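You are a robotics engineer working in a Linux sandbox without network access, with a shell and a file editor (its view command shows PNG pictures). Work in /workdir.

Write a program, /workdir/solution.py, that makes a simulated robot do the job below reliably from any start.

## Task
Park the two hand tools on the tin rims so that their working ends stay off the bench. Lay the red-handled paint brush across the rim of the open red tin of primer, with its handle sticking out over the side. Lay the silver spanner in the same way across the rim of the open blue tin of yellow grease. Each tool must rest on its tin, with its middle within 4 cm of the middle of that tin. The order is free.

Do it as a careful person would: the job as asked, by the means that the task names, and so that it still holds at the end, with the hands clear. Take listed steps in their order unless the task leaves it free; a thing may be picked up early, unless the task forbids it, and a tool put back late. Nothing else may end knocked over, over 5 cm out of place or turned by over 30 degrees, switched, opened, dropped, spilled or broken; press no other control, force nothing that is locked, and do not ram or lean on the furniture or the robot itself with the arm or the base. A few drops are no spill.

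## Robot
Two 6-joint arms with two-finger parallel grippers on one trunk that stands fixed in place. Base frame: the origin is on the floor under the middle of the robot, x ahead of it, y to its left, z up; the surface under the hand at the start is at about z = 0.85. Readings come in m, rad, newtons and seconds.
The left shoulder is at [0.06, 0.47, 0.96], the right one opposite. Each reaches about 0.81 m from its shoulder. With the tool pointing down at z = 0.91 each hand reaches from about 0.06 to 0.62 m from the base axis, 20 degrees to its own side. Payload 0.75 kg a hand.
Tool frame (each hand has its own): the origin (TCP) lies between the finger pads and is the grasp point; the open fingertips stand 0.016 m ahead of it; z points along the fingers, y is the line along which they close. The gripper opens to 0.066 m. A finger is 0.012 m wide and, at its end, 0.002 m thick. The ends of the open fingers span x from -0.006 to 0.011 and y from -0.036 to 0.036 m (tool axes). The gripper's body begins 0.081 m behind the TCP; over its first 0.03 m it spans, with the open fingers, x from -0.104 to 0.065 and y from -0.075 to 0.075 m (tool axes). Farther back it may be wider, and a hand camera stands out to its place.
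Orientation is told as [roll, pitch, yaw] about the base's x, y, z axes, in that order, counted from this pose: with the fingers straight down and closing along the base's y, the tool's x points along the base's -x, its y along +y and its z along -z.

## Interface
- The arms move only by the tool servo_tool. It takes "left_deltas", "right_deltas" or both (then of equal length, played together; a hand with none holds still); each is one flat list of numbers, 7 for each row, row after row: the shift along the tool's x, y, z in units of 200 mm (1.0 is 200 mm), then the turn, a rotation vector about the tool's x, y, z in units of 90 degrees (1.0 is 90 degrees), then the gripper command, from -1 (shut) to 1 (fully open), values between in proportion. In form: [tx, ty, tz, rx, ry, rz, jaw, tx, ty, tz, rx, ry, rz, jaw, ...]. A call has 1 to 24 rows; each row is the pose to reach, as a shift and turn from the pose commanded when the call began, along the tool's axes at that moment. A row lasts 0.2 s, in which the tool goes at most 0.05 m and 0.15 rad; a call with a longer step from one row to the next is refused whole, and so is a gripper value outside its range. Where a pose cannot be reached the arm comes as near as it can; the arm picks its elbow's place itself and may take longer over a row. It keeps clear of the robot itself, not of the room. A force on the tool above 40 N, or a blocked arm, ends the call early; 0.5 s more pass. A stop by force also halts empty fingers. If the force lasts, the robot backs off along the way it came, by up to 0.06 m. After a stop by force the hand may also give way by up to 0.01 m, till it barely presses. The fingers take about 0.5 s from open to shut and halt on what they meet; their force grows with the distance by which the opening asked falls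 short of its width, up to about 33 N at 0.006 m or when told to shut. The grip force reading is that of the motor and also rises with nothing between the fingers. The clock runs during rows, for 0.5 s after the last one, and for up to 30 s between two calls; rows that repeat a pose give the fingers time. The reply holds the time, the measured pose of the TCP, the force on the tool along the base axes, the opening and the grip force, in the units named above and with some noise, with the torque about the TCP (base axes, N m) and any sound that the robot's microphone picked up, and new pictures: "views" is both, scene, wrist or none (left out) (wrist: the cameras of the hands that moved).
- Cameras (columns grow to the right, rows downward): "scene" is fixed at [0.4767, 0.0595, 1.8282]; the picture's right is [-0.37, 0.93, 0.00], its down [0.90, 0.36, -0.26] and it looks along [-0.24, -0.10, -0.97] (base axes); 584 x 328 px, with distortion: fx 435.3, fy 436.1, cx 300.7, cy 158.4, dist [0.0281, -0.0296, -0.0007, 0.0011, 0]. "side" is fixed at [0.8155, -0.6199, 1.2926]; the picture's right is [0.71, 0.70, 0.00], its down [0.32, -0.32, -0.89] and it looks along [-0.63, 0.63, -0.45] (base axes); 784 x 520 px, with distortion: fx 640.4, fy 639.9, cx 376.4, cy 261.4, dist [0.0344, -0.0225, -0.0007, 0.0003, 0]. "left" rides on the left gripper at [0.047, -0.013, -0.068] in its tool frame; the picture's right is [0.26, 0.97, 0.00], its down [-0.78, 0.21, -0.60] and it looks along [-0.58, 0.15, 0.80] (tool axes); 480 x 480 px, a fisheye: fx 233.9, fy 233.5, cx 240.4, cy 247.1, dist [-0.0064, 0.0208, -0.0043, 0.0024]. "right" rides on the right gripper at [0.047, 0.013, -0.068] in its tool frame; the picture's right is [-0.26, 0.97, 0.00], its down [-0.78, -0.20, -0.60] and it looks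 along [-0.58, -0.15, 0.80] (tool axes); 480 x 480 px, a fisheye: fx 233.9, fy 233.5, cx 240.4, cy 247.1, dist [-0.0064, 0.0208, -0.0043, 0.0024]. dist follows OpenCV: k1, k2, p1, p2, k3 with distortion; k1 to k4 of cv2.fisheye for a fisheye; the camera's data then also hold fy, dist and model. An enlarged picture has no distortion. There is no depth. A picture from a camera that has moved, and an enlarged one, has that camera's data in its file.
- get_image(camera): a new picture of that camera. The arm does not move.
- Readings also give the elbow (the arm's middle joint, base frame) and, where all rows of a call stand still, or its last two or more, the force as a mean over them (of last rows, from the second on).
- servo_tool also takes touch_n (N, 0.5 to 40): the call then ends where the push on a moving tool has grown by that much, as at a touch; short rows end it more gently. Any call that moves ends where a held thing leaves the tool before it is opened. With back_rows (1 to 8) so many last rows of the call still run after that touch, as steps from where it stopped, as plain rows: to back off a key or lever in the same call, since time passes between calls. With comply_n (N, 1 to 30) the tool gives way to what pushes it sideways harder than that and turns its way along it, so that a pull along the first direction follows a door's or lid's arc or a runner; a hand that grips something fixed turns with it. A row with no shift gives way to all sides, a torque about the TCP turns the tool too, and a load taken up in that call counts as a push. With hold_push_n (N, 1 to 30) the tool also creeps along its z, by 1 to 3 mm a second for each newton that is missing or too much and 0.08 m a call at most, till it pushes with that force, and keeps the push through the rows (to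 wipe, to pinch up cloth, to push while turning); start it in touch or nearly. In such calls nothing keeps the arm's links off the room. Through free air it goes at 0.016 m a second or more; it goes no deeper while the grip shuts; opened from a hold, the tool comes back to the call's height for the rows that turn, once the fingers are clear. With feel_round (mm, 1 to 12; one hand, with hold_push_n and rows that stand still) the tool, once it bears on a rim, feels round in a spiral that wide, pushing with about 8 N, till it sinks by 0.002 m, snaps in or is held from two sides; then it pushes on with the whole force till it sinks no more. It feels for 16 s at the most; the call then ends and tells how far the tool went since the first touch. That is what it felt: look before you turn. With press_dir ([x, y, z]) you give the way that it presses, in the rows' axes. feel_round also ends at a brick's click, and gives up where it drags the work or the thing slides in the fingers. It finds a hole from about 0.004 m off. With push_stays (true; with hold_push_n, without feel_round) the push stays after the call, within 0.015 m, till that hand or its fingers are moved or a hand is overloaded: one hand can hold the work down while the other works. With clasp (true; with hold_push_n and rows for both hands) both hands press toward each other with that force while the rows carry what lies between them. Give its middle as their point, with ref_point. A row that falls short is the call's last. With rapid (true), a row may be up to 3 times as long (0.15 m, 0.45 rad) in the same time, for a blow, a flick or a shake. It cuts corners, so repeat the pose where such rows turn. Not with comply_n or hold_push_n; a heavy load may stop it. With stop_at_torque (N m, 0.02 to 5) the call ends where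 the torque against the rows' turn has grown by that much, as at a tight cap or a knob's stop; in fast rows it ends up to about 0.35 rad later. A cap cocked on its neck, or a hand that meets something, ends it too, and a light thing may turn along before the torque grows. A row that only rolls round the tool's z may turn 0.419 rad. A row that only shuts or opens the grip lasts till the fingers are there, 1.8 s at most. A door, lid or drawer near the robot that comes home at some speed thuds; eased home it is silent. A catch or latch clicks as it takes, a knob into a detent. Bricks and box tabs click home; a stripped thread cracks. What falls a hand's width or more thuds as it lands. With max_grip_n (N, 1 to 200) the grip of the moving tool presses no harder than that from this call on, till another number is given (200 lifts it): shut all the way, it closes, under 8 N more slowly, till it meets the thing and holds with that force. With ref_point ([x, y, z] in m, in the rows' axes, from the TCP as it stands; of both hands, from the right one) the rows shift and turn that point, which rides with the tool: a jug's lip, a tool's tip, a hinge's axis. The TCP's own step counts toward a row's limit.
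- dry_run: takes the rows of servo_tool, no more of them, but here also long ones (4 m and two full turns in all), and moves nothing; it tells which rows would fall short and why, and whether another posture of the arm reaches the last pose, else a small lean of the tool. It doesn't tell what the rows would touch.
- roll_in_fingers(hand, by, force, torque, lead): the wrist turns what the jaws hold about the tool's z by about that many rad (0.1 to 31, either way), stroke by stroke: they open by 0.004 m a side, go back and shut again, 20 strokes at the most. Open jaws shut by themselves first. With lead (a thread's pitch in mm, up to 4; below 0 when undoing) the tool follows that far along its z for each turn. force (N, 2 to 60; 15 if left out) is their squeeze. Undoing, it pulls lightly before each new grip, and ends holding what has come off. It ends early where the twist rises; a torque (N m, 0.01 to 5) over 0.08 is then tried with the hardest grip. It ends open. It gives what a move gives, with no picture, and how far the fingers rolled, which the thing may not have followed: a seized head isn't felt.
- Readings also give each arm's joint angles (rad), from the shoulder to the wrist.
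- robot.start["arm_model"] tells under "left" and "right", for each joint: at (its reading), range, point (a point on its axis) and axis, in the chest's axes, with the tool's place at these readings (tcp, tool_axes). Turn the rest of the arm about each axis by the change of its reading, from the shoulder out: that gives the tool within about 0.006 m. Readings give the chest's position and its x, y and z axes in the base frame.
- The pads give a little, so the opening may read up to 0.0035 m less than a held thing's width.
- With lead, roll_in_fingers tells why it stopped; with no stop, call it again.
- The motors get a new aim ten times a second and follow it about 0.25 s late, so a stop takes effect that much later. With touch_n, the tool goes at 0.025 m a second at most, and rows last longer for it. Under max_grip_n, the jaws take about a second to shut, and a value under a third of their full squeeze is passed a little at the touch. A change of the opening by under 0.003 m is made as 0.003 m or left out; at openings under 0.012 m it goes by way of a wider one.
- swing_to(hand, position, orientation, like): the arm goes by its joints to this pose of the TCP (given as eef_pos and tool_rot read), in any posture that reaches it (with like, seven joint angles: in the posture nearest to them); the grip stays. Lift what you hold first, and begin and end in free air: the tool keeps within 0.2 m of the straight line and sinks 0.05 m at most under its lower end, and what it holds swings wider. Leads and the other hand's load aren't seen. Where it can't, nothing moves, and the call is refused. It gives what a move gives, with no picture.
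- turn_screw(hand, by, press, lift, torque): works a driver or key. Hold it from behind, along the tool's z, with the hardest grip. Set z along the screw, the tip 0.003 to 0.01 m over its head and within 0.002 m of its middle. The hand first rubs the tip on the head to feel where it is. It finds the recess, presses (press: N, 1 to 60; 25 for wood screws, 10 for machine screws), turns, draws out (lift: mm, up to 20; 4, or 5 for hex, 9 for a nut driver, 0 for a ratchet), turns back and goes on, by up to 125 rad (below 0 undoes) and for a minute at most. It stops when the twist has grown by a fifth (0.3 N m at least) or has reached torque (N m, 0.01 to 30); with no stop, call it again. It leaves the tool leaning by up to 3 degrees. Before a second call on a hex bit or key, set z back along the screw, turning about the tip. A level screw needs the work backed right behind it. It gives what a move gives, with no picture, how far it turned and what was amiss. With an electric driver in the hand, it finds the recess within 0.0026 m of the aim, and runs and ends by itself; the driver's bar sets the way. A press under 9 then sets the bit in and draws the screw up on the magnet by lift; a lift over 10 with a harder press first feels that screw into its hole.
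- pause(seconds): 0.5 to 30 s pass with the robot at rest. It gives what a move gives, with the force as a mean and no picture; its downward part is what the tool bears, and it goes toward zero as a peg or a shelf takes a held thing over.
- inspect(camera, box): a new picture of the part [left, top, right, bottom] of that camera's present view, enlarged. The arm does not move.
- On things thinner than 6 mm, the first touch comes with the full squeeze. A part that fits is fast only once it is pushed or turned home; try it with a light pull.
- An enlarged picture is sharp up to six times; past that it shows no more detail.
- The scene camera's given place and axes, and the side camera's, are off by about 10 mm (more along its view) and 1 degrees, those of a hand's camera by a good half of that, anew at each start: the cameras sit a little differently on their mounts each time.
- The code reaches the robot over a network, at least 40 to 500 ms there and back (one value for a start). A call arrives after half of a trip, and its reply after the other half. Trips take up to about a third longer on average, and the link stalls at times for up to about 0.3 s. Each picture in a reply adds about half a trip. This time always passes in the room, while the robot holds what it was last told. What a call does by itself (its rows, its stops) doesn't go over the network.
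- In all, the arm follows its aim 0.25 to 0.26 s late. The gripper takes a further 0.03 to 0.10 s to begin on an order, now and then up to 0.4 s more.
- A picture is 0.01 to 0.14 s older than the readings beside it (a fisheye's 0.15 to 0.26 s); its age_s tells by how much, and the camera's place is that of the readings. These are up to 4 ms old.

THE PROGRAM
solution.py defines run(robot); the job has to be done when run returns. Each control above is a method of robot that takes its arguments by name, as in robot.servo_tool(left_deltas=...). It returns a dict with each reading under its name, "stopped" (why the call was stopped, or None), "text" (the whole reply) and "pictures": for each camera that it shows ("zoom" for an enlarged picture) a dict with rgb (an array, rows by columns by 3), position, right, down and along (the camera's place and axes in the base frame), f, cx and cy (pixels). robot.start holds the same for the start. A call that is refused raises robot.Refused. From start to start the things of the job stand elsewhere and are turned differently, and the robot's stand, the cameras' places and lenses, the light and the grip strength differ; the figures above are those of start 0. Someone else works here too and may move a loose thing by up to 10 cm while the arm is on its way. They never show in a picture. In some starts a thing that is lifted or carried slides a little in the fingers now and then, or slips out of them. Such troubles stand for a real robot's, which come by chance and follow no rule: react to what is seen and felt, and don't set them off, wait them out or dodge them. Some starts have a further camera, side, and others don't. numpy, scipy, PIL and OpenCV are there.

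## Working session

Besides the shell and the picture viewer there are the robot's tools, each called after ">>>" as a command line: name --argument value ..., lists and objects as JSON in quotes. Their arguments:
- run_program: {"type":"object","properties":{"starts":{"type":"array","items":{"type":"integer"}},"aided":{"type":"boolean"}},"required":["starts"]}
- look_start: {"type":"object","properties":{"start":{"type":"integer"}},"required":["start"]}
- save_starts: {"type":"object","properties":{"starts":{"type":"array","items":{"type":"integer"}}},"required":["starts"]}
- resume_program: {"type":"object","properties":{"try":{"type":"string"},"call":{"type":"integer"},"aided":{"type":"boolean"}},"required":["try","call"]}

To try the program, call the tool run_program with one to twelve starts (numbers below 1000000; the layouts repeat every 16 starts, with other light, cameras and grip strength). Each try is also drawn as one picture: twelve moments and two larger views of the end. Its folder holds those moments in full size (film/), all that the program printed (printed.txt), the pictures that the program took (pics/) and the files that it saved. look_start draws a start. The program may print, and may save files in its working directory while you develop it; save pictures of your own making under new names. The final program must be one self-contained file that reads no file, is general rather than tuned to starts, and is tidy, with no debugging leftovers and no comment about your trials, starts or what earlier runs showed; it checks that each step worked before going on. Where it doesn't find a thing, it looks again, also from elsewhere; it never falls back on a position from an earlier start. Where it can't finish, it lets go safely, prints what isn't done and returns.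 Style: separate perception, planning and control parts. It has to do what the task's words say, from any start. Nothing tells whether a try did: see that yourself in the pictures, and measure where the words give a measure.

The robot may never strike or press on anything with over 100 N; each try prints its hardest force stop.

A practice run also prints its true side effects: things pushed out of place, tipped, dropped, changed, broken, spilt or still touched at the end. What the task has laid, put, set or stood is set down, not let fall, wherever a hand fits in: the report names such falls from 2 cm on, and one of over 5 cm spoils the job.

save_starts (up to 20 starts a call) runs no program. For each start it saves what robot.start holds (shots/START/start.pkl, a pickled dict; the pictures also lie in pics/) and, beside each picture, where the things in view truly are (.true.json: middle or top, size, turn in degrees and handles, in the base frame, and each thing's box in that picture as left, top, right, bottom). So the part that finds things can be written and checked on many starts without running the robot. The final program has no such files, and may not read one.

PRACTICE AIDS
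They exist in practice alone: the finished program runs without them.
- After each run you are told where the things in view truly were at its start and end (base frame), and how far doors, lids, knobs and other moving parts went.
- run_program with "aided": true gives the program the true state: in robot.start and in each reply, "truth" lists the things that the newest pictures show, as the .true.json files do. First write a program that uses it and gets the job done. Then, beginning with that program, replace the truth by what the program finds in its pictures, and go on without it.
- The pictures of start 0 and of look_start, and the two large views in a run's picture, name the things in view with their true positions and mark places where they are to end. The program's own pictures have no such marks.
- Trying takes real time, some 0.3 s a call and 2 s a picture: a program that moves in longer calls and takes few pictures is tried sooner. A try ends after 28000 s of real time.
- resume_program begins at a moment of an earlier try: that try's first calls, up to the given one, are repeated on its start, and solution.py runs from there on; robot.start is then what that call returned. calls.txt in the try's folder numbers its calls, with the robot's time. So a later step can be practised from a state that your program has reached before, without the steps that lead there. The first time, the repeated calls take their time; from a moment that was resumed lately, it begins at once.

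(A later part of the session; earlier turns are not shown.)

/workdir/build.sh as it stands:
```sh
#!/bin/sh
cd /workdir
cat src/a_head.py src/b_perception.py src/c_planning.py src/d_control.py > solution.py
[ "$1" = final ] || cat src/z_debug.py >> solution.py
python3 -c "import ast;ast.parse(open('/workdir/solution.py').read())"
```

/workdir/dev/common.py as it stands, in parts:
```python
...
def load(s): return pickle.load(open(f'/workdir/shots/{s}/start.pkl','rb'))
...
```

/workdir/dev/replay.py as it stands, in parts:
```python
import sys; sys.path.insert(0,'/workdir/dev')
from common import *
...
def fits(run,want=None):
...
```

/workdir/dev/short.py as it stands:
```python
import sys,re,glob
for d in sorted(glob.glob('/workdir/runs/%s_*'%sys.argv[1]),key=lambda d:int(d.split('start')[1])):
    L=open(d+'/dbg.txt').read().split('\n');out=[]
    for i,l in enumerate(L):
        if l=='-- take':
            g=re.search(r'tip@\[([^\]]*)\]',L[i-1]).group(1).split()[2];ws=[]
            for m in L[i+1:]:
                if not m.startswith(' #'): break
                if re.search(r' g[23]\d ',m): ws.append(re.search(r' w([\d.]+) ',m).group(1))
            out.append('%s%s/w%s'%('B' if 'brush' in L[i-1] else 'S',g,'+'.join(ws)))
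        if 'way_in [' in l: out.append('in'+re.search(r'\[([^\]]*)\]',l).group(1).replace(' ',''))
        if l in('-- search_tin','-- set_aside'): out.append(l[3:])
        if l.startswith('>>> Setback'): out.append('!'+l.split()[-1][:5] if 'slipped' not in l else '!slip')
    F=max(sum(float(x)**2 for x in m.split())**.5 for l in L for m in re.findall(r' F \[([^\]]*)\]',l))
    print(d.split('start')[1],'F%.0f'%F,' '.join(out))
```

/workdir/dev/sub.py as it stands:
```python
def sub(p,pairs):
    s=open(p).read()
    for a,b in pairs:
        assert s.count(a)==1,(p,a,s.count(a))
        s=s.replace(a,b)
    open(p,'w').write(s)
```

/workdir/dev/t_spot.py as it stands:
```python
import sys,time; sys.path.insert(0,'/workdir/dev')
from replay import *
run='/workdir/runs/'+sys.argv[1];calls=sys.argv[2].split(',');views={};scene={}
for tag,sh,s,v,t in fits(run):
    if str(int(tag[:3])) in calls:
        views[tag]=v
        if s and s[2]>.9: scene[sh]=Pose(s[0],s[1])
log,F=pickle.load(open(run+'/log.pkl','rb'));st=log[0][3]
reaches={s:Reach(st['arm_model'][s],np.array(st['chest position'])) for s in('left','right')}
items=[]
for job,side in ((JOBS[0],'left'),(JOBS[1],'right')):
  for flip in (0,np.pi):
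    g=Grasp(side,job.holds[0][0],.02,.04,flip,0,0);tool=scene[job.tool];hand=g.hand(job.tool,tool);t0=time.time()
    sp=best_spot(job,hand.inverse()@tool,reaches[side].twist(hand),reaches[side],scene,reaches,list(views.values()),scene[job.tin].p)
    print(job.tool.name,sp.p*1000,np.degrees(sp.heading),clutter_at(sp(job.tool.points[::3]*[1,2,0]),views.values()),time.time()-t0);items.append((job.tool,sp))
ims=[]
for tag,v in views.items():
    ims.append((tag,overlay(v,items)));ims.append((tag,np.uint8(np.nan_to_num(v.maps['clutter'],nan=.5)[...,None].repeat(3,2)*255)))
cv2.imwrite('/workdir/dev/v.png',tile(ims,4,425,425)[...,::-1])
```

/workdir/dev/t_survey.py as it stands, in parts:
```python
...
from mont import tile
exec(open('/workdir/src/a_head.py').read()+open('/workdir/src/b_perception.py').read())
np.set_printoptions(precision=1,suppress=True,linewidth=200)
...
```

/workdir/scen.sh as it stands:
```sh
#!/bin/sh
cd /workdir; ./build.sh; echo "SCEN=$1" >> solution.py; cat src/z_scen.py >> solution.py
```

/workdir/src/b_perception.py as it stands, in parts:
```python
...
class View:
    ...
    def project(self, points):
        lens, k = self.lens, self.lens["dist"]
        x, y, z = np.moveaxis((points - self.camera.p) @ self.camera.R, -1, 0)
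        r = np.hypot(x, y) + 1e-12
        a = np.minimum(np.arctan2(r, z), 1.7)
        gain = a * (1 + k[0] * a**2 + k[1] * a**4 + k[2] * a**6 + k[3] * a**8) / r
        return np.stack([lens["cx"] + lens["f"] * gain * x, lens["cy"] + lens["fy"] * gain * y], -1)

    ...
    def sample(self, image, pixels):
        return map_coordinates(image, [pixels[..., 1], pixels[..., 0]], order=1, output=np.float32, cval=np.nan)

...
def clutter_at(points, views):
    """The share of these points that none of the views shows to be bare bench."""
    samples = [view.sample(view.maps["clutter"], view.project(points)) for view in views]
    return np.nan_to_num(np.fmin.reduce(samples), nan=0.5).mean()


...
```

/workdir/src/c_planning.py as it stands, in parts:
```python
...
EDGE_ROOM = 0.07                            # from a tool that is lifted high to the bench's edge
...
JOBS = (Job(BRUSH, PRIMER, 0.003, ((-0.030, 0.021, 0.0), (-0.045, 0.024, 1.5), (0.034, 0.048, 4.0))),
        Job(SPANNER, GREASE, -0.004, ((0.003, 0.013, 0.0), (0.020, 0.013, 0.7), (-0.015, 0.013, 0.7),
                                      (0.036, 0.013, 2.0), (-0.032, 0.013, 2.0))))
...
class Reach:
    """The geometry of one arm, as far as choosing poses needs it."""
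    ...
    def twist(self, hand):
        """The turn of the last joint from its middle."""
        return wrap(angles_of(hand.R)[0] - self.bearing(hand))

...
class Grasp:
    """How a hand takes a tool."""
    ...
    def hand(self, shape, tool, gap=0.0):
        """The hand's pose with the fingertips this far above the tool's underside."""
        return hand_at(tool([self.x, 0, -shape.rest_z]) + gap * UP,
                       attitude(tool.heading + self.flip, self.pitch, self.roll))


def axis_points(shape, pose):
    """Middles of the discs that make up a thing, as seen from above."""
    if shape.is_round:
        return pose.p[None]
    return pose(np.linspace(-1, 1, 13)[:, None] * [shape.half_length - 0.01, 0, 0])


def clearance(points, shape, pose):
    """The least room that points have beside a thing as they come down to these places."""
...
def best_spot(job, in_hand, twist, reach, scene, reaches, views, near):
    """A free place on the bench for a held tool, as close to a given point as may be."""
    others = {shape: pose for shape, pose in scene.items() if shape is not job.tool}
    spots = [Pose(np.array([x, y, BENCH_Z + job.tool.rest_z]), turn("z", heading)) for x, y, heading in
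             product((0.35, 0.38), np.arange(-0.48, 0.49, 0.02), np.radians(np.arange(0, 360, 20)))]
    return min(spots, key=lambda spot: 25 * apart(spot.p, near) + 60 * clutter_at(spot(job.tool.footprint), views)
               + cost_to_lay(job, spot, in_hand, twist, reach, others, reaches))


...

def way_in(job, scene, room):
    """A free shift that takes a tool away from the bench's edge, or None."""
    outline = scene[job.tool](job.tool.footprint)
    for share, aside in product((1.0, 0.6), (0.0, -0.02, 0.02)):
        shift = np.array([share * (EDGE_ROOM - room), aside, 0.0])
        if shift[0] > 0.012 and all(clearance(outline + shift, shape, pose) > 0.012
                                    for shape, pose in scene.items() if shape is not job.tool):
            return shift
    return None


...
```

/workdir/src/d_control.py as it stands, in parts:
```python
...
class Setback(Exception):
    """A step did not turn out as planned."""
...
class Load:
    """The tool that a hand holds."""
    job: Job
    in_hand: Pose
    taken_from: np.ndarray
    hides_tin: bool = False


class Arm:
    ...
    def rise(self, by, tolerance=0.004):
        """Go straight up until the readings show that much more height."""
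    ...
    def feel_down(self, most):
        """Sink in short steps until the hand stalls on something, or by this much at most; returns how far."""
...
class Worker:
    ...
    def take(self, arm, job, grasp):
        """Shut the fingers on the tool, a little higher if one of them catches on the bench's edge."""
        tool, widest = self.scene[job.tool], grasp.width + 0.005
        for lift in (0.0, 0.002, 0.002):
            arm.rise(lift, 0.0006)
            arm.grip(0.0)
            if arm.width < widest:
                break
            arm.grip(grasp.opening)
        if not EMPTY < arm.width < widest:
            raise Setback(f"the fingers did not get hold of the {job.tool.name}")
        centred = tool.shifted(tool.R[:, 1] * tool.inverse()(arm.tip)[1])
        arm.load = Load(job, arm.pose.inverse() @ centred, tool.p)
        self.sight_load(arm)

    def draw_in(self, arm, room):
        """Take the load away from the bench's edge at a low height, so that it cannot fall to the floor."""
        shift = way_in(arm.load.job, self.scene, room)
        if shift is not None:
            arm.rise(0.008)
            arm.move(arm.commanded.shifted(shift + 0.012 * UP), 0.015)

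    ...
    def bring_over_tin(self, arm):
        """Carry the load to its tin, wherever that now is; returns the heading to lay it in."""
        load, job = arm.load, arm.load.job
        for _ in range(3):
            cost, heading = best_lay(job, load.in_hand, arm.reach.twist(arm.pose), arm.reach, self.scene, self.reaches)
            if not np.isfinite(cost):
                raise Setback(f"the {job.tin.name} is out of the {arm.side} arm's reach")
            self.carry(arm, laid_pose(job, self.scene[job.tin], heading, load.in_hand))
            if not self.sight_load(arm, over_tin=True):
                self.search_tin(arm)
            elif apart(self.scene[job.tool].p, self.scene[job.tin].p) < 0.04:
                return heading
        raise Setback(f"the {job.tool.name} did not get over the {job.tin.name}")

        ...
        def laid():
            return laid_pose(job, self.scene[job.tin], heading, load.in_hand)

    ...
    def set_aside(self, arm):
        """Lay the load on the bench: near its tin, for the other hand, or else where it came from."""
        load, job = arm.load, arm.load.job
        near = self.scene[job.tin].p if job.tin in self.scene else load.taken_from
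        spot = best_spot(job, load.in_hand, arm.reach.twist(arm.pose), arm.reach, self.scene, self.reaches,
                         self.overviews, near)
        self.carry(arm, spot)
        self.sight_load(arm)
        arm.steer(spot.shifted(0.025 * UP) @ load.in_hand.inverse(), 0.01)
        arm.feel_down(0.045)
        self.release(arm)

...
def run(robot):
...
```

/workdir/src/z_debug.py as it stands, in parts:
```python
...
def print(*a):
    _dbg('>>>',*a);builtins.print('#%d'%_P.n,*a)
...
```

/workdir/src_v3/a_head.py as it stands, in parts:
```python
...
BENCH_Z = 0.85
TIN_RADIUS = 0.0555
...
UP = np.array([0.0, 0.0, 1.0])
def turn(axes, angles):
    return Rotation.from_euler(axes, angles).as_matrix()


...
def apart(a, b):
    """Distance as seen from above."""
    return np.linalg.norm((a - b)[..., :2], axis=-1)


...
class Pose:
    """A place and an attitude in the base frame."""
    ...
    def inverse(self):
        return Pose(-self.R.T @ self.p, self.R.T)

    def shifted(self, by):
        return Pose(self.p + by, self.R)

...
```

```bash
cd /workdir && python3 - <<'E'
import sys; sys.path.insert(0,'/workdir/dev')
from sub import sub
sub('/workdir/src/c_planning.py',[
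("""    return min(spots, key=lambda spot: 25 * apart(spot.p, near) + 60 * clutter_at(spot(job.tool.footprint), views)
""","""    room = np.array(list(product(np.linspace(-0.11, 0.11, 15), np.linspace(-0.055, 0.055, 9), [0.0])))
    return min(spots, key=lambda spot: 25 * apart(spot.p, near) + 80 * clutter_at(spot(room), views)
""")])
E
cat > dev/t_spot2.py <<'E'
import sys,time,json; sys.path.insert(0,'/workdir/dev')
from replay import *
from multiprocessing import Pool
cv2.setNumThreads(1)
def one(run):
    n=int(run.split('start')[1])%16
    T={}
    for f in glob.glob(f'/workdir/shots/{n}/pics/*.true.json'):
        j=json.load(open(f))
        for t in (j if isinstance(j,list) else j['things']): T[t['name']]=t
    log,F=pickle.load(open(run+'/log.pkl','rb'));st=log[0][3]
    tags=[]
    for f in F:
        if f[0] not in tags: tags.append(f[0])
    views={};scene={}
    for tag,sh,s,v,t in fits(run,tags[:2]):
        views[tag]=v
        if s and s[2]>.85: scene[sh]=Pose(s[0],s[1])
    if len(scene)<4: return n,'incomplete'
    reaches={s:Reach(st['arm_model'][s],np.array(st['chest position'])) for s in('left','right')}
    out=''
    for job,side in ((JOBS[0],'left'),(JOBS[1],'right')):
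      for flip in (0,np.pi):
        g=Grasp(side,job.holds[0][0],.02,.04,flip,0,0);tool=scene[job.tool];hand=g.hand(job.tool,tool)
        sp=best_spot(job,hand.inverse()@tool,reaches[side].twist(hand),reaches[side],scene,reaches,list(views.values()),scene[job.tin].p)
        ax=axis_points(job.tool,sp);b=T['sanding block'];B=Pose(np.array(b['centre']),turn('z',np.radians(b['yaw'])))
        d=np.linalg.norm(np.maximum(abs(B.inverse()(ax))[:,:2]-np.array(b['size'][:2])/2,0),axis=1).min()
        dt=min(apart(ax,np.array(T[k]['centre'])).min() for k in('open primer tin','open grease tin'))-TIN_RADIUS
        out+=' | %s y%4.0f x%3.0f h%4.0f blk%4.0f tin%3.0f to%3.0f'%(job.tool.name[:1],sp.p[1]*1e3,sp.p[0]*1e3,np.degrees(sp.heading),d*1e3,dt*1e3,apart(sp.p,scene[job.tin].p)*1e3)
    return n,out
runs=sorted(glob.glob('/workdir/runs/01[45]_*'),key=lambda d:int(d.split('start')[1]))[:16]
with Pool(2) as P:
    for r in sorted(P.map(one,runs)): print(*r)
E
python3 dev/t_spot2.py
```

```text
0  | p y 440 x350 h  40 blk   0 tin112 to205 | p y 440 x350 h  40 blk   0 tin112 to205 | s y-180 x380 h  20 blk 501 tin 79 to114 | s y-180 x380 h-160 blk 501 tin 79 to114
1  | p y 160 x350 h   0 blk 341 tin 64 to197 | p y 160 x350 h   0 blk 341 tin 64 to197 | s y -80 x350 h 140 blk 530 tin 61 to127 | s y -80 x350 h 140 blk 530 tin 61 to127
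2  | p y 460 x350 h  40 blk  33 tin195 to286 | p y 460 x350 h  40 blk  33 tin195 to286 | s y-180 x350 h -20 blk 485 tin 72 to117 | s y-180 x350 h -20 blk 485 tin 72 to117
3  | p y 180 x350 h   0 blk 174 tin 38 to115 | p y 180 x350 h   0 blk 174 tin 38 to115 | s y -60 x380 h 160 blk 390 tin 68 to130 | s y -60 x380 h 160 blk 390 tin 68 to130
4  | p y 320 x350 h  60 blk  86 tin 36 to109 | p y 320 x350 h  60 blk  86 tin 36 to109 | s y-120 x350 h   0 blk 557 tin 78 to163 | s y-120 x350 h-100 blk 470 tin 66 to163
5  | p y 340 x350 h  20 blk   7 tin 74 to118 | p y 340 x350 h  20 blk   7 tin 74 to118 | s y-160 x350 h   0 blk 512 tin 45 to122 | s y-160 x350 h-160 blk 486 tin 52 to122
6  | p y 320 x380 h -20 blk   0 tin 61 to126 | p y 320 x380 h 180 blk   0 tin 66 to126 | s y-220 x350 h   0 blk 514 tin 48 to114 | s y-220 x380 h-160 blk 485 tin 47 to121
7  | p y 400 x350 h -20 blk   8 tin 51 to121 | p y 400 x350 h 160 blk   8 tin 51 to121 | s y -40 x350 h  40 blk 383 tin 50 to112 | s y -60 x350 h   0 blk 461 tin 56 to129
8  | p y  60 x350 h-160 blk 333 tin 52 to259 | p y  60 x350 h-160 blk 333 tin 52 to259 | s y-200 x350 h  20 blk 591 tin 81 to129 | s y-200 x350 h-160 blk 591 tin 81 to129
9  | p y 160 x380 h -40 blk 233 tin 52 to163 | p y 160 x380 h 140 blk 233 tin 52 to163 | s y-100 x350 h   0 blk 550 tin 69 to120 | s y-100 x350 h 160 blk 528 tin 61 to120
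10  | p y 260 x380 h  60 blk 116 tin 51 to138 | p y 260 x380 h  60 blk 116 tin 51 to138 | s y -60 x350 h  80 blk 359 tin 61 to131 | s y -40 x350 h-120 blk 355 tin 64 to119
11  | p y  20 x350 h  20 blk 362 tin 51 to243 | p y  20 x350 h  20 blk 362 tin 51 to243 | s y-340 x350 h -80 blk 644 tin 92 to222 | s y-340 x350 h -80 blk 644 tin 92 to222
12  | p y 120 x380 h  60 blk 151 tin 63 to138 | p y 120 x380 h  60 blk 151 tin 63 to138 | s y-200 x350 h -40 blk 493 tin 73 to134 | s y-200 x350 h -40 blk 493 tin 73 to134
13  | p y 140 x350 h 180 blk 230 tin 84 to135 | p y 160 x350 h 160 blk 191 tin 77 to115 | s y-160 x350 h  40 blk 475 tin 88 to135 | s y-160 x350 h 180 blk 530 tin106 to135
14  | p y 260 x350 h -20 blk 165 tin 51 to 98 | p y 260 x350 h 160 blk 165 tin 51 to 98 | s y -60 x350 h  20 blk 476 tin 81 to120 | s y -60 x350 h-160 blk 476 tin 81 to120
15  | p y 460 x350 h  20 blk  36 tin 49 to110 | p y 460 x350 h-160 blk  36 tin 49 to110 | s y -40 x350 h  60 blk 467 tin 54 to168 | s y -20 x350 h 160 blk 504 tin 61 to149
```

```bash
cd /workdir && ls -d runs/01[45]_* | tr '\n' ' '; sed -i 's/job.tool.points\[::3\]\*\[1,2,0\]/job.tool.footprint/' dev/t_spot.py; grep -m3 "loc" runs/014_start320/dbg.txt; python3 dev/t_spot.py 014_start320 3,4; cp dev/v.png dev/v1.png; python3 dev/t_spot.py 014_start326 3,4; python3 -c "
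import cv2,numpy as np
cv2.imwrite('/workdir/dev/v.png',np.vstack([cv2.imread('/workdir/dev/v1.png'),cv2.imread('/workdir/dev/v.png')]))"
```

```text
runs/014_start316 runs/014_start317 runs/014_start318 runs/014_start319 runs/014_start320 runs/014_start321 runs/014_start322 runs/014_start323 runs/014_start324 runs/014_start325 runs/014_start326 runs/014_start327 runs/015_start328 runs/015_start329 runs/015_start330 runs/015_start331 runs/015_start332 runs/015_start333 runs/015_start334 runs/015_start335 runs/015_start336 runs/015_start337 runs/015_start338 runs/015_start339    003_left loc mer tin: p [396 240 896] h-3 sl1.5 s1.00 v1.00 
   003_left loc ase tin: p [360 -59 891] h-1 sl2.2 s1.00 v1.00 
   003_left loc t brush: p [400  87 880] h-2 sl1.9 s0.99 v1.00 2.7s
paint brush [350.  440.  858.5] 40.0 0.020916943 0.41306471824645996
paint brush [350.  440.  858.5] 40.0 0.020916943 0.4096190929412842
spanner [ 380. -180.  854.] 19.999999999999996 0.0 0.40699028968811035
spanner [ 380. -180.  854.] -160.00000000000003 0.0 0.4104151725769043
paint brush [380.  320.  858.5] -19.999999999999993 0.026270317 0.39719057083129883
paint brush [380.  320.  858.5] 180.0 0.015892573 0.3814103603363037
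spanner [ 350. -220.  854.] 0.0 0.0 0.3876008987426758
spanner [ 380. -220.  854.] -160.00000000000003 0.0 0.38907718658447266
```

View /workdir/dev/v.png

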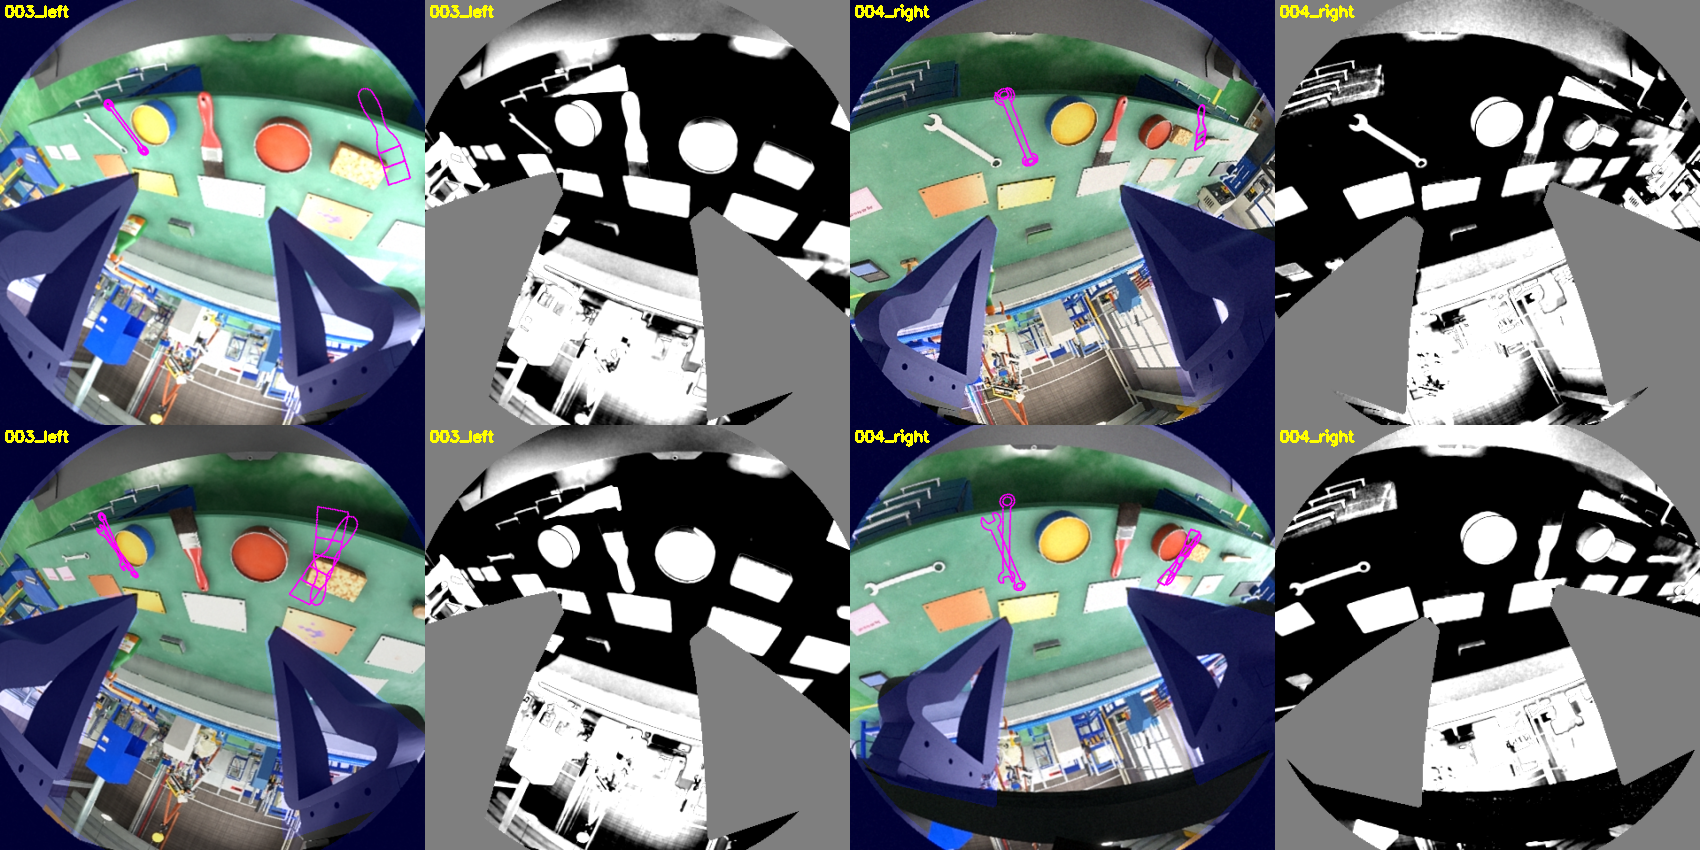

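```bash
cd /workdir && python3 - <<'E'
import sys; sys.path.insert(0,'/workdir/dev')
from sub import sub
sub('/workdir/src/b_perception.py',[
('''    """The share of these points that none of the views shows to be bare bench."""
    samples = [view.sample(view.maps["clutter"], view.project(points)) for view in views]
    return np.nan_to_num(np.fmin.reduce(samples), nan=0.5).mean()
''','''    """The share of these points that is not bare bench, by the view taken nearest to them."""
    view = min(views, key=lambda view: apart(view.camera.p, points).mean())
    return np.nan_to_num(view.sample(view.maps["clutter"], view.project(points)), nan=0.5).mean()
''')])
sub('/workdir/src/d_control.py',[
("""    taken_from: np.ndarray
""","""    aside: np.ndarray       # near here it is laid down if it cannot be parked
"""),
("""            if not np.isfinite(cost):
                raise Setback(f"the {job.tin.name} is out""","""            if not np.isfinite(cost):
                load.aside = self.scene[job.tin].p
                raise Setback(f"the {job.tin.name} is out"""),
("""        near = self.scene[job.tin].p if job.tin in self.scene else load.taken_from
""",""),
("self.overviews, near)","self.overviews, load.aside)"),
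])
E
python3 dev/t_spot2.py; sed -i 's/list(views.values()),scene\[job.tin\].p)/list(views.values()),scene[job.tool if len(sys.argv)>1 else job.tin].p)/' dev/t_spot2.py; python3 dev/t_spot2.py home
```

```text
0  | p y 440 x350 h  60 blk   5 tin 78 to205 | p y 440 x350 h  60 blk   5 tin 78 to205 | s y-180 x380 h  20 blk 501 tin 79 to114 | s y-180 x380 h-160 blk 501 tin 79 to114
1  | p y 140 x350 h   0 blk 361 tin 44 to216 | p y 140 x350 h   0 blk 361 tin 44 to216 | s y-280 x350 h 100 blk 692 tin182 to325 | s y-280 x350 h 100 blk 692 tin182 to325
2  | p y 280 x350 h  20 blk  14 tin 50 to116 | p y 280 x350 h  20 blk  14 tin 50 to116 | s y-180 x350 h -20 blk 485 tin 72 to117 | s y-180 x350 h -20 blk 485 tin 72 to117
3  | p y  20 x380 h   0 blk 334 tin133 to277 | p y  20 x380 h   0 blk 334 tin133 to277 | s y -40 x350 h 160 blk 374 tin 76 to134 | s y -40 x350 h 160 blk 374 tin 76 to134
4  | p y 340 x350 h  60 blk  76 tin 26 to101 | p y 340 x350 h  60 blk  76 tin 26 to101 | s y-120 x380 h -80 blk 470 tin 65 to183 | s y-120 x380 h -80 blk 470 tin 65 to183
5  | p y 340 x350 h  20 blk   7 tin 74 to118 | p y 320 x350 h  20 blk  25 tin 55 to 98 | s y-160 x350 h   0 blk 512 tin 45 to122 | s y-160 x350 h   0 blk 512 tin 45 to122
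6  | p y 440 x350 h-140 blk  36 tin146 to247 | p y 440 x350 h-140 blk  36 tin146 to247 | s y-220 x380 h  20 blk 485 tin 47 to121 | s y-220 x380 h-160 blk 485 tin 47 to121
7  | p y   0 x380 h-120 blk 316 tin 44 to308 | p y   0 x380 h-120 blk 316 tin 44 to308 | s y -40 x350 h  40 blk 383 tin 50 to112 | s y -60 x350 h   0 blk 461 tin 56 to129
8  | p y  40 x350 h 180 blk 378 tin 55 to279 | p y  40 x350 h 180 blk 378 tin 55 to279 | s y-200 x350 h  40 blk 562 tin 71 to129 | s y-200 x350 h-140 blk 562 tin 71 to129
9  | p y 420 x350 h  20 blk  23 tin 60 to101 | p y 420 x350 h-160 blk  23 tin 60 to101 | s y-100 x350 h   0 blk 550 tin 69 to120 | s y-100 x350 h 160 blk 528 tin 61 to120
10  | p y -20 x350 h-120 blk 329 tin 54 to328 | p y -20 x350 h-120 blk 329 tin 54 to328 | s y -40 x350 h  60 blk 355 tin 64 to119 | s y -40 x350 h-120 blk 355 tin 64 to119
11  | p y  20 x350 h  20 blk 362 tin 51 to243 | p y  20 x350 h  20 blk 362 tin 51 to243 | s y-340 x350 h -80 blk 644 tin 92 to222 | s y-340 x350 h -80 blk 644 tin 92 to222
12  | p y 120 x350 h   0 blk 224 tin 91 to128 | p y 120 x350 h 180 blk 224 tin 91 to128 | s y-280 x350 h-100 blk 535 tin 70 to212 | s y-280 x350 h-100 blk 535 tin 70 to212
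13  | p y 160 x350 h 180 blk 210 tin 79 to115 | p y 160 x350 h 180 blk 210 tin 79 to115 | s y-160 x350 h  40 blk 475 tin 88 to135 | s y-160 x350 h-140 blk 475 tin 88 to135
14  | p y 160 x350 h -20 blk 262 tin 49 to197 | p y 160 x350 h 160 blk 262 tin 49 to197 | s y -60 x350 h  20 blk 476 tin 81 to120 | s y -60 x350 h-160 blk 476 tin 81 to120
15  | p y 460 x350 h  20 blk  36 tin 49 to110 | p y 460 x350 h-160 blk  36 tin 49 to110 | s y -60 x380 h 120 blk 488 tin 43 to197 | s y -60 x380 h 120 blk 488 tin 43 to197
0  | p y 160 x350 h -20 blk 189 tin 41 to 92 | p y 440 x350 h  60 blk   5 tin 78 to205 | s y-200 x380 h  40 blk 493 tin 79 to134 | s y-200 x380 h-140 blk 493 tin 79 to134
1  | p y 140 x350 h   0 blk 361 tin 44 to216 | p y 140 x350 h   0 blk 361 tin 44 to216 | s y-280 x350 h 100 blk 692 tin182 to325 | s y-280 x350 h 100 blk 692 tin182 to325
2  | p y 280 x350 h  20 blk  14 tin 50 to116 | p y 280 x350 h  20 blk  14 tin 50 to116 | s y-200 x380 h -20 blk 500 tin 80 to131 | s y-200 x380 h -20 blk 500 tin 80 to131
3  | p y  20 x380 h   0 blk 334 tin133 to277 | p y  20 x380 h   0 blk 334 tin133 to277 | s y -40 x350 h 160 blk 374 tin 76 to134 | s y -40 x350 h 160 blk 374 tin 76 to134
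4  | p y  60 x350 h -80 blk 279 tin 49 to324 | p y  80 x350 h 100 blk 259 tin 53 to305 | s y-220 x350 h  60 blk 584 tin155 to250 | s y-220 x350 h-120 blk 584 tin155 to250
5  | p y 340 x350 h  20 blk   7 tin 74 to118 | p y 320 x350 h  20 blk  25 tin 55 to 98 | s y-160 x350 h   0 blk 512 tin 45 to122 | s y-160 x350 h   0 blk 512 tin 45 to122
6  | p y 440 x350 h-140 blk  36 tin146 to247 | p y 440 x350 h-140 blk  36 tin146 to247 | s y-240 x380 h  40 blk 477 tin 50 to139 | s y-240 x380 h-140 blk 477 tin 50 to139
7  | p y   0 x380 h-120 blk 316 tin 44 to308 | p y   0 x380 h-120 blk 316 tin 44 to308 | s y-140 x380 h   0 blk 541 tin136 to214 | s y-140 x380 h   0 blk 541 tin136 to214
8  | p y  40 x350 h 180 blk 378 tin 55 to279 | p y  40 x350 h 180 blk 378 tin 55 to279 | s y-200 x350 h  40 blk 562 tin 71 to129 | s y-200 x350 h-140 blk 562 tin 71 to129
9  | p y 420 x350 h  20 blk  23 tin 60 to101 | p y 420 x350 h-160 blk  23 tin 60 to101 | s y-180 x350 h  60 blk 552 tin 78 to200 | s y-180 x350 h 180 blk 630 tin149 to200
10  | p y -20 x350 h-120 blk 329 tin 54 to328 | p y -20 x350 h-120 blk 329 tin 54 to328 | s y-180 x350 h 100 blk 476 tin 85 to226 | s y-180 x350 h 100 blk 476 tin 85 to226
11  | p y  20 x350 h  20 blk 362 tin 51 to243 | p y  20 x350 h  20 blk 362 tin 51 to243 | s y-380 x350 h -80 blk 684 tin132 to262 | s y-340 x350 h -80 blk 644 tin 92 to222
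12  | p y 120 x350 h   0 blk 224 tin 91 to128 | p y 120 x350 h 180 blk 224 tin 91 to128 | s y-280 x350 h-100 blk 535 tin 70 to212 | s y-280 x350 h-100 blk 535 tin 70 to212
13  | p y 160 x350 h 180 blk 210 tin 79 to115 | p y 160 x350 h 180 blk 210 tin 79 to115 | s y-160 x350 h  40 blk 475 tin 88 to135 | s y-160 x350 h-140 blk 475 tin 88 to135
14  | p y 160 x350 h -20 blk 262 tin 49 to197 | p y 160 x350 h 160 blk 262 tin 49 to197 | s y-260 x380 h  60 blk 626 tin222 to322 | s y-260 x380 h-120 blk 626 tin222 to322
15  | p y 460 x350 h  20 blk  36 tin 49 to110 | p y 460 x350 h-160 blk  36 tin 49 to110 | s y-200 x350 h  60 blk 627 tin194 to326 | s y-200 x350 h-120 blk 627 tin194 to326
```

```bash
cd /workdir && python3 - <<'E'
import sys; sys.path.insert(0,'/workdir/dev')
from sub import sub
sub('/workdir/src/c_planning.py',[
('''def way_in(job, scene, room):
    """A free shift that takes a tool away from the bench's edge, or None."""
    outline = scene[job.tool](job.tool.footprint)
    for share, aside in product((1.0, 0.6), (0.0, -0.02, 0.02)):
        shift = np.array([share * (EDGE_ROOM - room), aside, 0.0])
        if shift[0] > 0.012 and all(clearance(outline + shift, shape, pose) > 0.012
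                                    for shape, pose in scene.items() if shape is not job.tool):
            return shift
''','''def room_beside(job, laid, scene):
    """The least room between the other things and a tool laid on the bench here."""
    outline = laid(job.tool.footprint) * [1, 1, 0] + BENCH_Z * UP
    return min((clearance(outline, shape, pose) for shape, pose in scene.items() if shape is not job.tool),
               default=np.inf)


def way_in(job, scene, room):
    """A free shift that takes a tool away from the bench's edge, or None."""
    for share, aside in product((1.0, 0.6), (0.0, -0.02, 0.02)):
        shift = np.array([share * (EDGE_ROOM - room), aside, 0.0])
        if shift[0] > 0.012 and room_beside(job, scene[job.tool].shifted(shift), scene) > 0.012:
            return shift
''')])
sub('/workdir/src/d_control.py',[
("""    aside: np.ndarray       # near here it is laid down if it cannot be parked
""","""    home: Pose              # where it lay
    needs_other_hand: bool = False
"""),
("""                load.aside = self.scene[job.tin].p
""","""                load.needs_other_hand = True
"""),
("centred, tool.p)","centred, centred)"),
("""            arm.rise(0.008)
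""","""            arm.load.home = arm.load.home.shifted(shift)
            arm.rise(0.008)
"""),
('''        """Lay the load on the bench: near its tin, for the other hand, or else where it came from."""
        load, job = arm.load, arm.load.job
        spot = best_spot(job, load.in_hand, arm.reach.twist(arm.pose), arm.reach, self.scene, self.reaches,
                         self.overviews, load.aside)
''','''        """Lay the load on the bench: where it came from or else, as for the other hand, near its tin."""
        load, job, spot = arm.load, arm.load.job, arm.load.home
        if load.needs_other_hand or room_beside(job, spot, self.scene) < 0:
            spot = best_spot(job, load.in_hand, arm.reach.twist(arm.pose), arm.reach, self.scene, self.reaches,
                             self.overviews, self.scene.get(job.tin, spot).p)
'''),
("arm.feel_down(0.045)","arm.feel_down(0.06)"),
])
E
./scen.sh "('aside',)"
```

```text
(no output)
```

>>> run_program --starts '[5,10,7,11,6,12]' --aided true

```text
start 5: the program ran to its end; ended at 361 s after 233 calls; force stops 0; side effects: none; picture: runs/023_start5/film.png
truly, at the start (base frame, m): paint brush middle [0.353, 0.091, 0.858], turned 0.0 degrees; open primer tin middle [0.374, 0.211, 0.87], turned 157.0 degrees; seventeen millimetre spanner middle [0.336, -0.353, 0.854], turned -80.0 degrees; open grease tin middle [0.311, -0.06, 0.87], turned -66.0 degrees; spatter shield middle [0.485, -0.32, 0.851], turned -87.0 degrees; bare stop plate middle [0.525, 0.131, 0.854], turned -88.0 degrees; bronze slide plate middle [0.525, -0.129, 0.854], turned -92.0 degrees; sanding block middle [0.345, 0.411, 0.865], turned -98.0 degrees; oversprayed earth plate middle [0.525, 0.411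, 0.852], turned -94.0 degrees; job card middle [0.425, -0.58, 0.851], turned -86.0 degrees; anti-spatter spray trigger middle [0.785, -0.284, 1.075], turned to -0.0 degrees (shut 0.0, open 20.0)
truly, at the end (base frame, m): paint brush middle [0.386, 0.214, 0.898], turned 10.0 degrees; open primer tin middle [0.374, 0.211, 0.87], turned 157.0 degrees; seventeen millimetre spanner middle [0.311, -0.058, 0.892], turned -38.0 degrees; open grease tin middle [0.311, -0.06, 0.87], turned -66.0 degrees; sanding block middle [0.345, 0.411, 0.865], turned -98.0 degrees; job card middle [0.425, -0.58, 0.851], turned -86.0 degrees; spatter shield middle [0.485, -0.32, 0.851], turned -87.0 degrees; oversprayed earth plate middle [0.525, 0.411, 0.852], turned -94.0 degrees; wire brush middle [0.345, 0.72, 0.87], turned -86.0 degrees; rusty foot plate middle [0.525, 0.671, 0.854], turned -87.0 degrees; job card middle [0.425, -0.75, 0.851], turned -93.0 degrees
truly, parts that move: anti-spatter spray trigger turns from 0 (shut) to 20 (open) degrees: -0 at the start, -0 to -0 on the way, -0 at the end; screws drawer slides from 0 (shut) to 464 (open) mm: 0 at the start, 0 to 0 on the way, 0 at the end; bolts drawer slides from 0 (shut) to 464 (open) mm: 0 at the start, 0 to 0 on the way, 0 at the end
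#28 Setback: FAKED.
#143 Setback: FAKED.
#233 [True, True]

start 10: the program ran to its end; ended at 304 s after 226 calls; force stops 0; side effects: none; picture: runs/023_start10/film.png
truly, at the start (base frame, m): paint brush middle [0.303, 0.124, 0.858], turned 0.0 degrees; open primer tin middle [0.261, 0.267, 0.87], turned 26.0 degrees; seventeen millimetre spanner middle [0.259, -0.301, 0.854], turned 98.0 degrees; open grease tin middle [0.245, 0.018, 0.87], turned 87.0 degrees; bare stop plate middle [0.475, 0.164, 0.854], turned -88.0 degrees; bronze slide plate middle [0.475, -0.096, 0.854], turned -92.0 degrees; sanding block middle [0.295, 0.444, 0.865], turned -98.0 degrees; oversprayed earth plate middle [0.475, 0.444, 0.852], turned -94.0 degrees; spatter shield middle [0.435, -0.37, 0.851], turned -87.0 degrees; grease pad middle [0.69, -0.13, 0.866]
truly, at the end (base frame, m): paint brush middle [0.268, 0.272, 0.898], turned 10.0 degrees; open primer tin middle [0.261, 0.267, 0.87], turned 26.0 degrees; seventeen millimetre spanner middle [0.241, 0.019, 0.892], turned 133.0 degrees; open grease tin middle [0.245, 0.018, 0.87], turned 87.0 degrees; sanding block middle [0.295, 0.444, 0.865], turned -98.0 degrees; spatter shield middle [0.435, -0.37, 0.851], turned -87.0 degrees; oversprayed earth plate middle [0.475, 0.444, 0.852], turned -94.0 degrees; wire brush middle [0.295, 0.67, 0.87], turned -86.0 degrees; job card middle [0.375, -0.63, 0.851], turned -86.0 degrees; bare stop plate middle [0.475, 0.164, 0.854], turned -88.0 degrees; rusty foot plate middle [0.475, 0.704, 0.854], turned -87.0 degrees; anti-spatter spray trigger middle [0.735, -0.333, 1.075], turned to -0.0 degrees (shut 0.0, open 20.0)
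truly, parts that move: anti-spatter spray trigger turns from 0 (shut) to 20 (open) degrees: -0 at the start, -0 to -0 on the way, -0 at the end; screws drawer slides from 0 (shut) to 464 (open) mm: 0 at the start, 0 to 0 on the way, 0 at the end
#29 Setback: FAKED.
#136 Setback: FAKED.
#226 [True, True]

start 7: the program ran to its end; ended at 461 s after 339 calls; force stops 0; side effects: none; picture: runs/023_start7/film.png
truly, at the start (base frame, m): paint brush middle [0.339, 0.189, 0.858], turned 2.0 degrees; open primer tin middle [0.309, 0.302, 0.87], turned -170.0 degrees; seventeen millimetre spanner middle [0.427, -0.219, 0.854], turned 1.0 degrees; open grease tin middle [0.295, 0.051, 0.87], turned 3.0 degrees; bronze slide plate middle [0.56, -0.08, 0.854], turned -92.0 degrees; spatter shield middle [0.485, -0.32, 0.851], turned -87.0 degrees; bare stop plate middle [0.56, 0.18, 0.854], turned -88.0 degrees; sanding block middle [0.38, 0.46, 0.865], turned -98.0 degrees; grease pad middle [0.74, -0.08, 0.866]
truly, at the end (base frame, m): paint brush middle [0.322, 0.304, 0.898], turned 7.0 degrees; open primer tin middle [0.309, 0.302, 0.87], turned -170.0 degrees; seventeen millimetre spanner middle [0.294, 0.053, 0.892], turned 48.0 degrees; open grease tin middle [0.295, 0.051, 0.87], turned 3.0 degrees; sanding block middle [0.38, 0.46, 0.865], turned -98.0 degrees; job card middle [0.425, -0.58, 0.851], turned -86.0 degrees; spatter shield middle [0.484, -0.322, 0.851], turned -87.0 degrees; wire brush middle [0.345, 0.72, 0.87], turned -86.0 degrees; oversprayed earth plate middle [0.56, 0.46, 0.852], turned -94.0 degrees; bare stop plate middle [0.56, 0.18, 0.854], turned -88.0 degrees; job card middle [0.425, -0.75, 0.851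], turned -93.0 degrees
truly, parts that move: anti-spatter spray trigger turns from 0 (shut) to 20 (open) degrees: -0 at the start, -0 to -0 on the way, -0 at the end; screws drawer slides from 0 (shut) to 464 (open) mm: 0 at the start, 0 to 0 on the way, 0 at the end; bolts drawer slides from 0 (shut) to 464 (open) mm: 0 at the start, 0 to 0 on the way, 0 at the end
#26 Setback: the paint brush slipped out of the fingers.
#42 Setback: the paint brush has moved.
#73 Setback: the paint brush slipped out of the fingers.
#106 Setback: FAKED.
#158 Setback: the paint brush slipped out of the fingers.
#242 Setback: FAKED.
#339 [True, True]

start 11: the program ran to its end; ended at 308 s after 228 calls; force stops 0; side effects: none; picture: runs/023_start11/film.png
truly, at the start (base frame, m): paint brush middle [0.279, 0.097, 0.858], turned 27.0 degrees; open primer tin middle [0.276, 0.256, 0.87], turned -156.0 degrees; seventeen millimetre spanner middle [0.231, -0.341, 0.854], turned -97.0 degrees; open grease tin middle [0.324, -0.103, 0.87], turned 75.0 degrees; bare stop plate middle [0.475, 0.172, 0.854], turned -88.0 degrees; spatter shield middle [0.435, -0.27, 0.851], turned -87.0 degrees; bronze slide plate middle [0.475, -0.088, 0.854], turned -92.0 degrees; sanding block middle [0.295, 0.452, 0.865], turned -98.0 degrees; oversprayed earth plate middle [0.475, 0.452, 0.852], turned -94.0 degrees; grease pad middle [0.69, -0.03, 0.866]; job card middle [0.375, -0.53, 0.851], turned -86.0 degrees; anti-spatter spray trigger middle [0.735, -0.233, 1.075], turned to -0.0 degrees (shut 0.0, open 20.0)
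truly, at the end (base frame, m): paint brush middle [0.284, 0.263, 0.898], turned 42.0 degrees; open primer tin middle [0.276, 0.256, 0.87], turned -156.0 degrees; seventeen millimetre spanner middle [0.325, -0.104, 0.892], turned -73.0 degrees; open grease tin middle [0.324, -0.103, 0.87], turned 75.0 degrees; sanding block middle [0.295, 0.452, 0.865], turned -98.0 degrees; job card middle [0.375, -0.53, 0.851], turned -86.0 degrees; oversprayed earth plate middle [0.475, 0.452, 0.852], turned -94.0 degrees; spatter shield middle [0.435, -0.27, 0.851], turned -87.0 degrees; job card middle [0.375, -0.7, 0.851], turned -93.0 degrees; wire brush middle [0.295, 0.77, 0.87], turned -86.0 degrees; bare stop plate middle [0.475, 0.172, 0.854], turned -88.0 degrees; rusty foot plate middle [0.475, 0.712, 0.854], turned -87.0 degrees
truly, parts that move: anti-spatter spray trigger turns from 0 (shut) to 20 (open) degrees: -0 at the start, -0 to -0 on the way, -0 at the end; screws drawer slides from 0 (shut) to 464 (open) mm: 0 at the start, 0 to 0 on the way, 0 at the end; bolts drawer slides from 0 (shut) to 464 (open) mm: 0 at the start, 0 to 0 on the way, 0 at the end
#29 Setback: FAKED.
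#139 Setback: FAKED.
#228 [True, True]

start 6: the program ran to its end; ended at 365 s after 243 calls; force stops 0; side effects: none; picture: runs/023_start6/film.png
truly, at the start (base frame, m): paint brush middle [0.387, 0.045, 0.858], turned -175.0 degrees; open primer tin middle [0.371, 0.199, 0.87], turned -125.0 degrees; seventeen millimetre spanner middle [0.393, -0.465, 0.854], turned -89.0 degrees; open grease tin middle [0.362, -0.117, 0.87], turned 46.0 degrees; bare stop plate middle [0.575, 0.073, 0.854], turned -88.0 degrees; sanding block middle [0.395, 0.353, 0.865], turned -98.0 degrees; oversprayed earth plate middle [0.575, 0.353, 0.852], turned -94.0 degrees; bronze slide plate middle [0.575, -0.187, 0.854], turned -92.0 degrees; spatter shield middle [0.535, -0.37, 0.851], turned -87.0 degrees
truly, at the end (base frame, m): paint brush middle [0.362, 0.195, 0.898], turned -159.0 degrees; open primer tin middle [0.371, 0.199, 0.87], turned -125.0 degrees; seventeen millimetre spanner middle [0.359, -0.114, 0.892], turned -41.0 degrees; open grease tin middle [0.362, -0.117, 0.87], turned 46.0 degrees; sanding block middle [0.395, 0.353, 0.865], turned -98.0 degrees; spatter shield middle [0.535, -0.37, 0.851], turned -87.0 degrees; job card middle [0.475, -0.63, 0.851], turned -86.0 degrees; oversprayed earth plate middle [0.575, 0.353, 0.852], turned -94.0 degrees; rusty foot plate middle [0.575, 0.613, 0.854], turned -87.0 degrees; bronze slide plate middle [0.575, -0.187, 0.854], turned -92.0 degrees
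truly, parts that move: screws drawer slides from 0 (shut) to 464 (open) mm: 0 at the start, 0 to 0 on the way, 0 at the end; bolts drawer slides from 0 (shut) to 464 (open) mm: 0 at the start, 0 to 0 on the way, 0 at the end
#30 Setback: FAKED.
#148 Setback: FAKED.
#243 [True, True]

start 12: the program ran to its end; ended at 344 s after 245 calls; force stops 0; side effects: none; picture: runs/023_start12/film.png
truly, at the start (base frame, m): paint brush middle [0.272, 0.078, 0.858], turned 91.0 degrees; open primer tin middle [0.322, 0.266, 0.87], turned -81.0 degrees; seventeen millimetre spanner middle [0.281, -0.213, 0.854], turned -89.0 degrees; open grease tin middle [0.392, -0.068, 0.87], turned 14.0 degrees; bare stop plate middle [0.525, 0.123, 0.854], turned -88.0 degrees; sanding block middle [0.345, 0.403, 0.865], turned -98.0 degrees; bronze slide plate middle [0.525, -0.137, 0.854], turned -92.0 degrees; oversprayed earth plate middle [0.525, 0.403, 0.852], turned -94.0 degrees; spatter shield middle [0.485, -0.32, 0.851], turned -87.0 degrees
truly, at the end (base frame, m): paint brush middle [0.317, 0.274, 0.898], turned 111.0 degrees; open primer tin middle [0.322, 0.266, 0.87], turned -81.0 degrees; seventeen millimetre spanner middle [0.392, -0.068, 0.892], turned -72.0 degrees; open grease tin middle [0.392, -0.068, 0.87], turned 14.0 degrees; sanding block middle [0.345, 0.403, 0.865], turned -98.0 degrees; job card middle [0.425, -0.58, 0.851], turned -86.0 degrees; spatter shield middle [0.485, -0.32, 0.851], turned -87.0 degrees; oversprayed earth plate middle [0.525, 0.403, 0.852], turned -94.0 degrees; wire brush middle [0.345, 0.72, 0.87], turned -86.0 degrees; rusty foot plate middle [0.525, 0.663, 0.854], turned -87.0 degrees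; job card middle [0.425, -0.75, 0.851], turned -93.0 degrees; bronze slide plate middle [0.525, -0.137, 0.854], turned -92.0 degrees
truly, parts that move: screws drawer slides from 0 (shut) to 464 (open) mm: 0 at the start, 0 to 0 on the way, 0 at the end; anti-spatter spray trigger turns from 0 (shut) to 20 (open) degrees: -0 at the start, -0 to -0 on the way, -0 at the end
#32 Setback: FAKED.
#153 Setback: FAKED.
#245 [True, True]
```

```bash
cd /workdir && python3 dev/short.py 023; ./scen.sh "('tin',(0.085,0.04),(-0.08,-0.055))"
```

```text
5 F22 B2.5/w21.5 !FAKED set_aside B2.8/w21.5 S1./w13.5 !FAKED set_aside S0./w13.5
6 F28 B1.6/w22.3 !FAKED set_aside B0.8/w21.8 S0.3/w13.3 !FAKED set_aside S0.4/w13.3
7 F28 B0.8/w22.4 !slip !moved B1.6/w22.4 !slip B2./w21.6 !FAKED set_aside B0.7/w25.6 !slip B1.9/w25.2 S1.8/w13.6 !FAKED set_aside S1.5/w13.6
10 F30 B1.3/w22.5 !FAKED set_aside B2.1/w21.6 S1.8/w13.3 in15.0.0. !FAKED set_aside S0.3/w13.3
11 F26 B1.9/w21.6 !FAKED set_aside B2.7/w21.3 S0.6/w13.3 in45.0.0. !FAKED set_aside S-0.3/w13.3
12 F30 B2.3/w22.0 in27.-20.0. !FAKED set_aside B2./w21.8 S0.7/w13.3 in40.-20.0. !FAKED set_aside S0.8/w13.3
```

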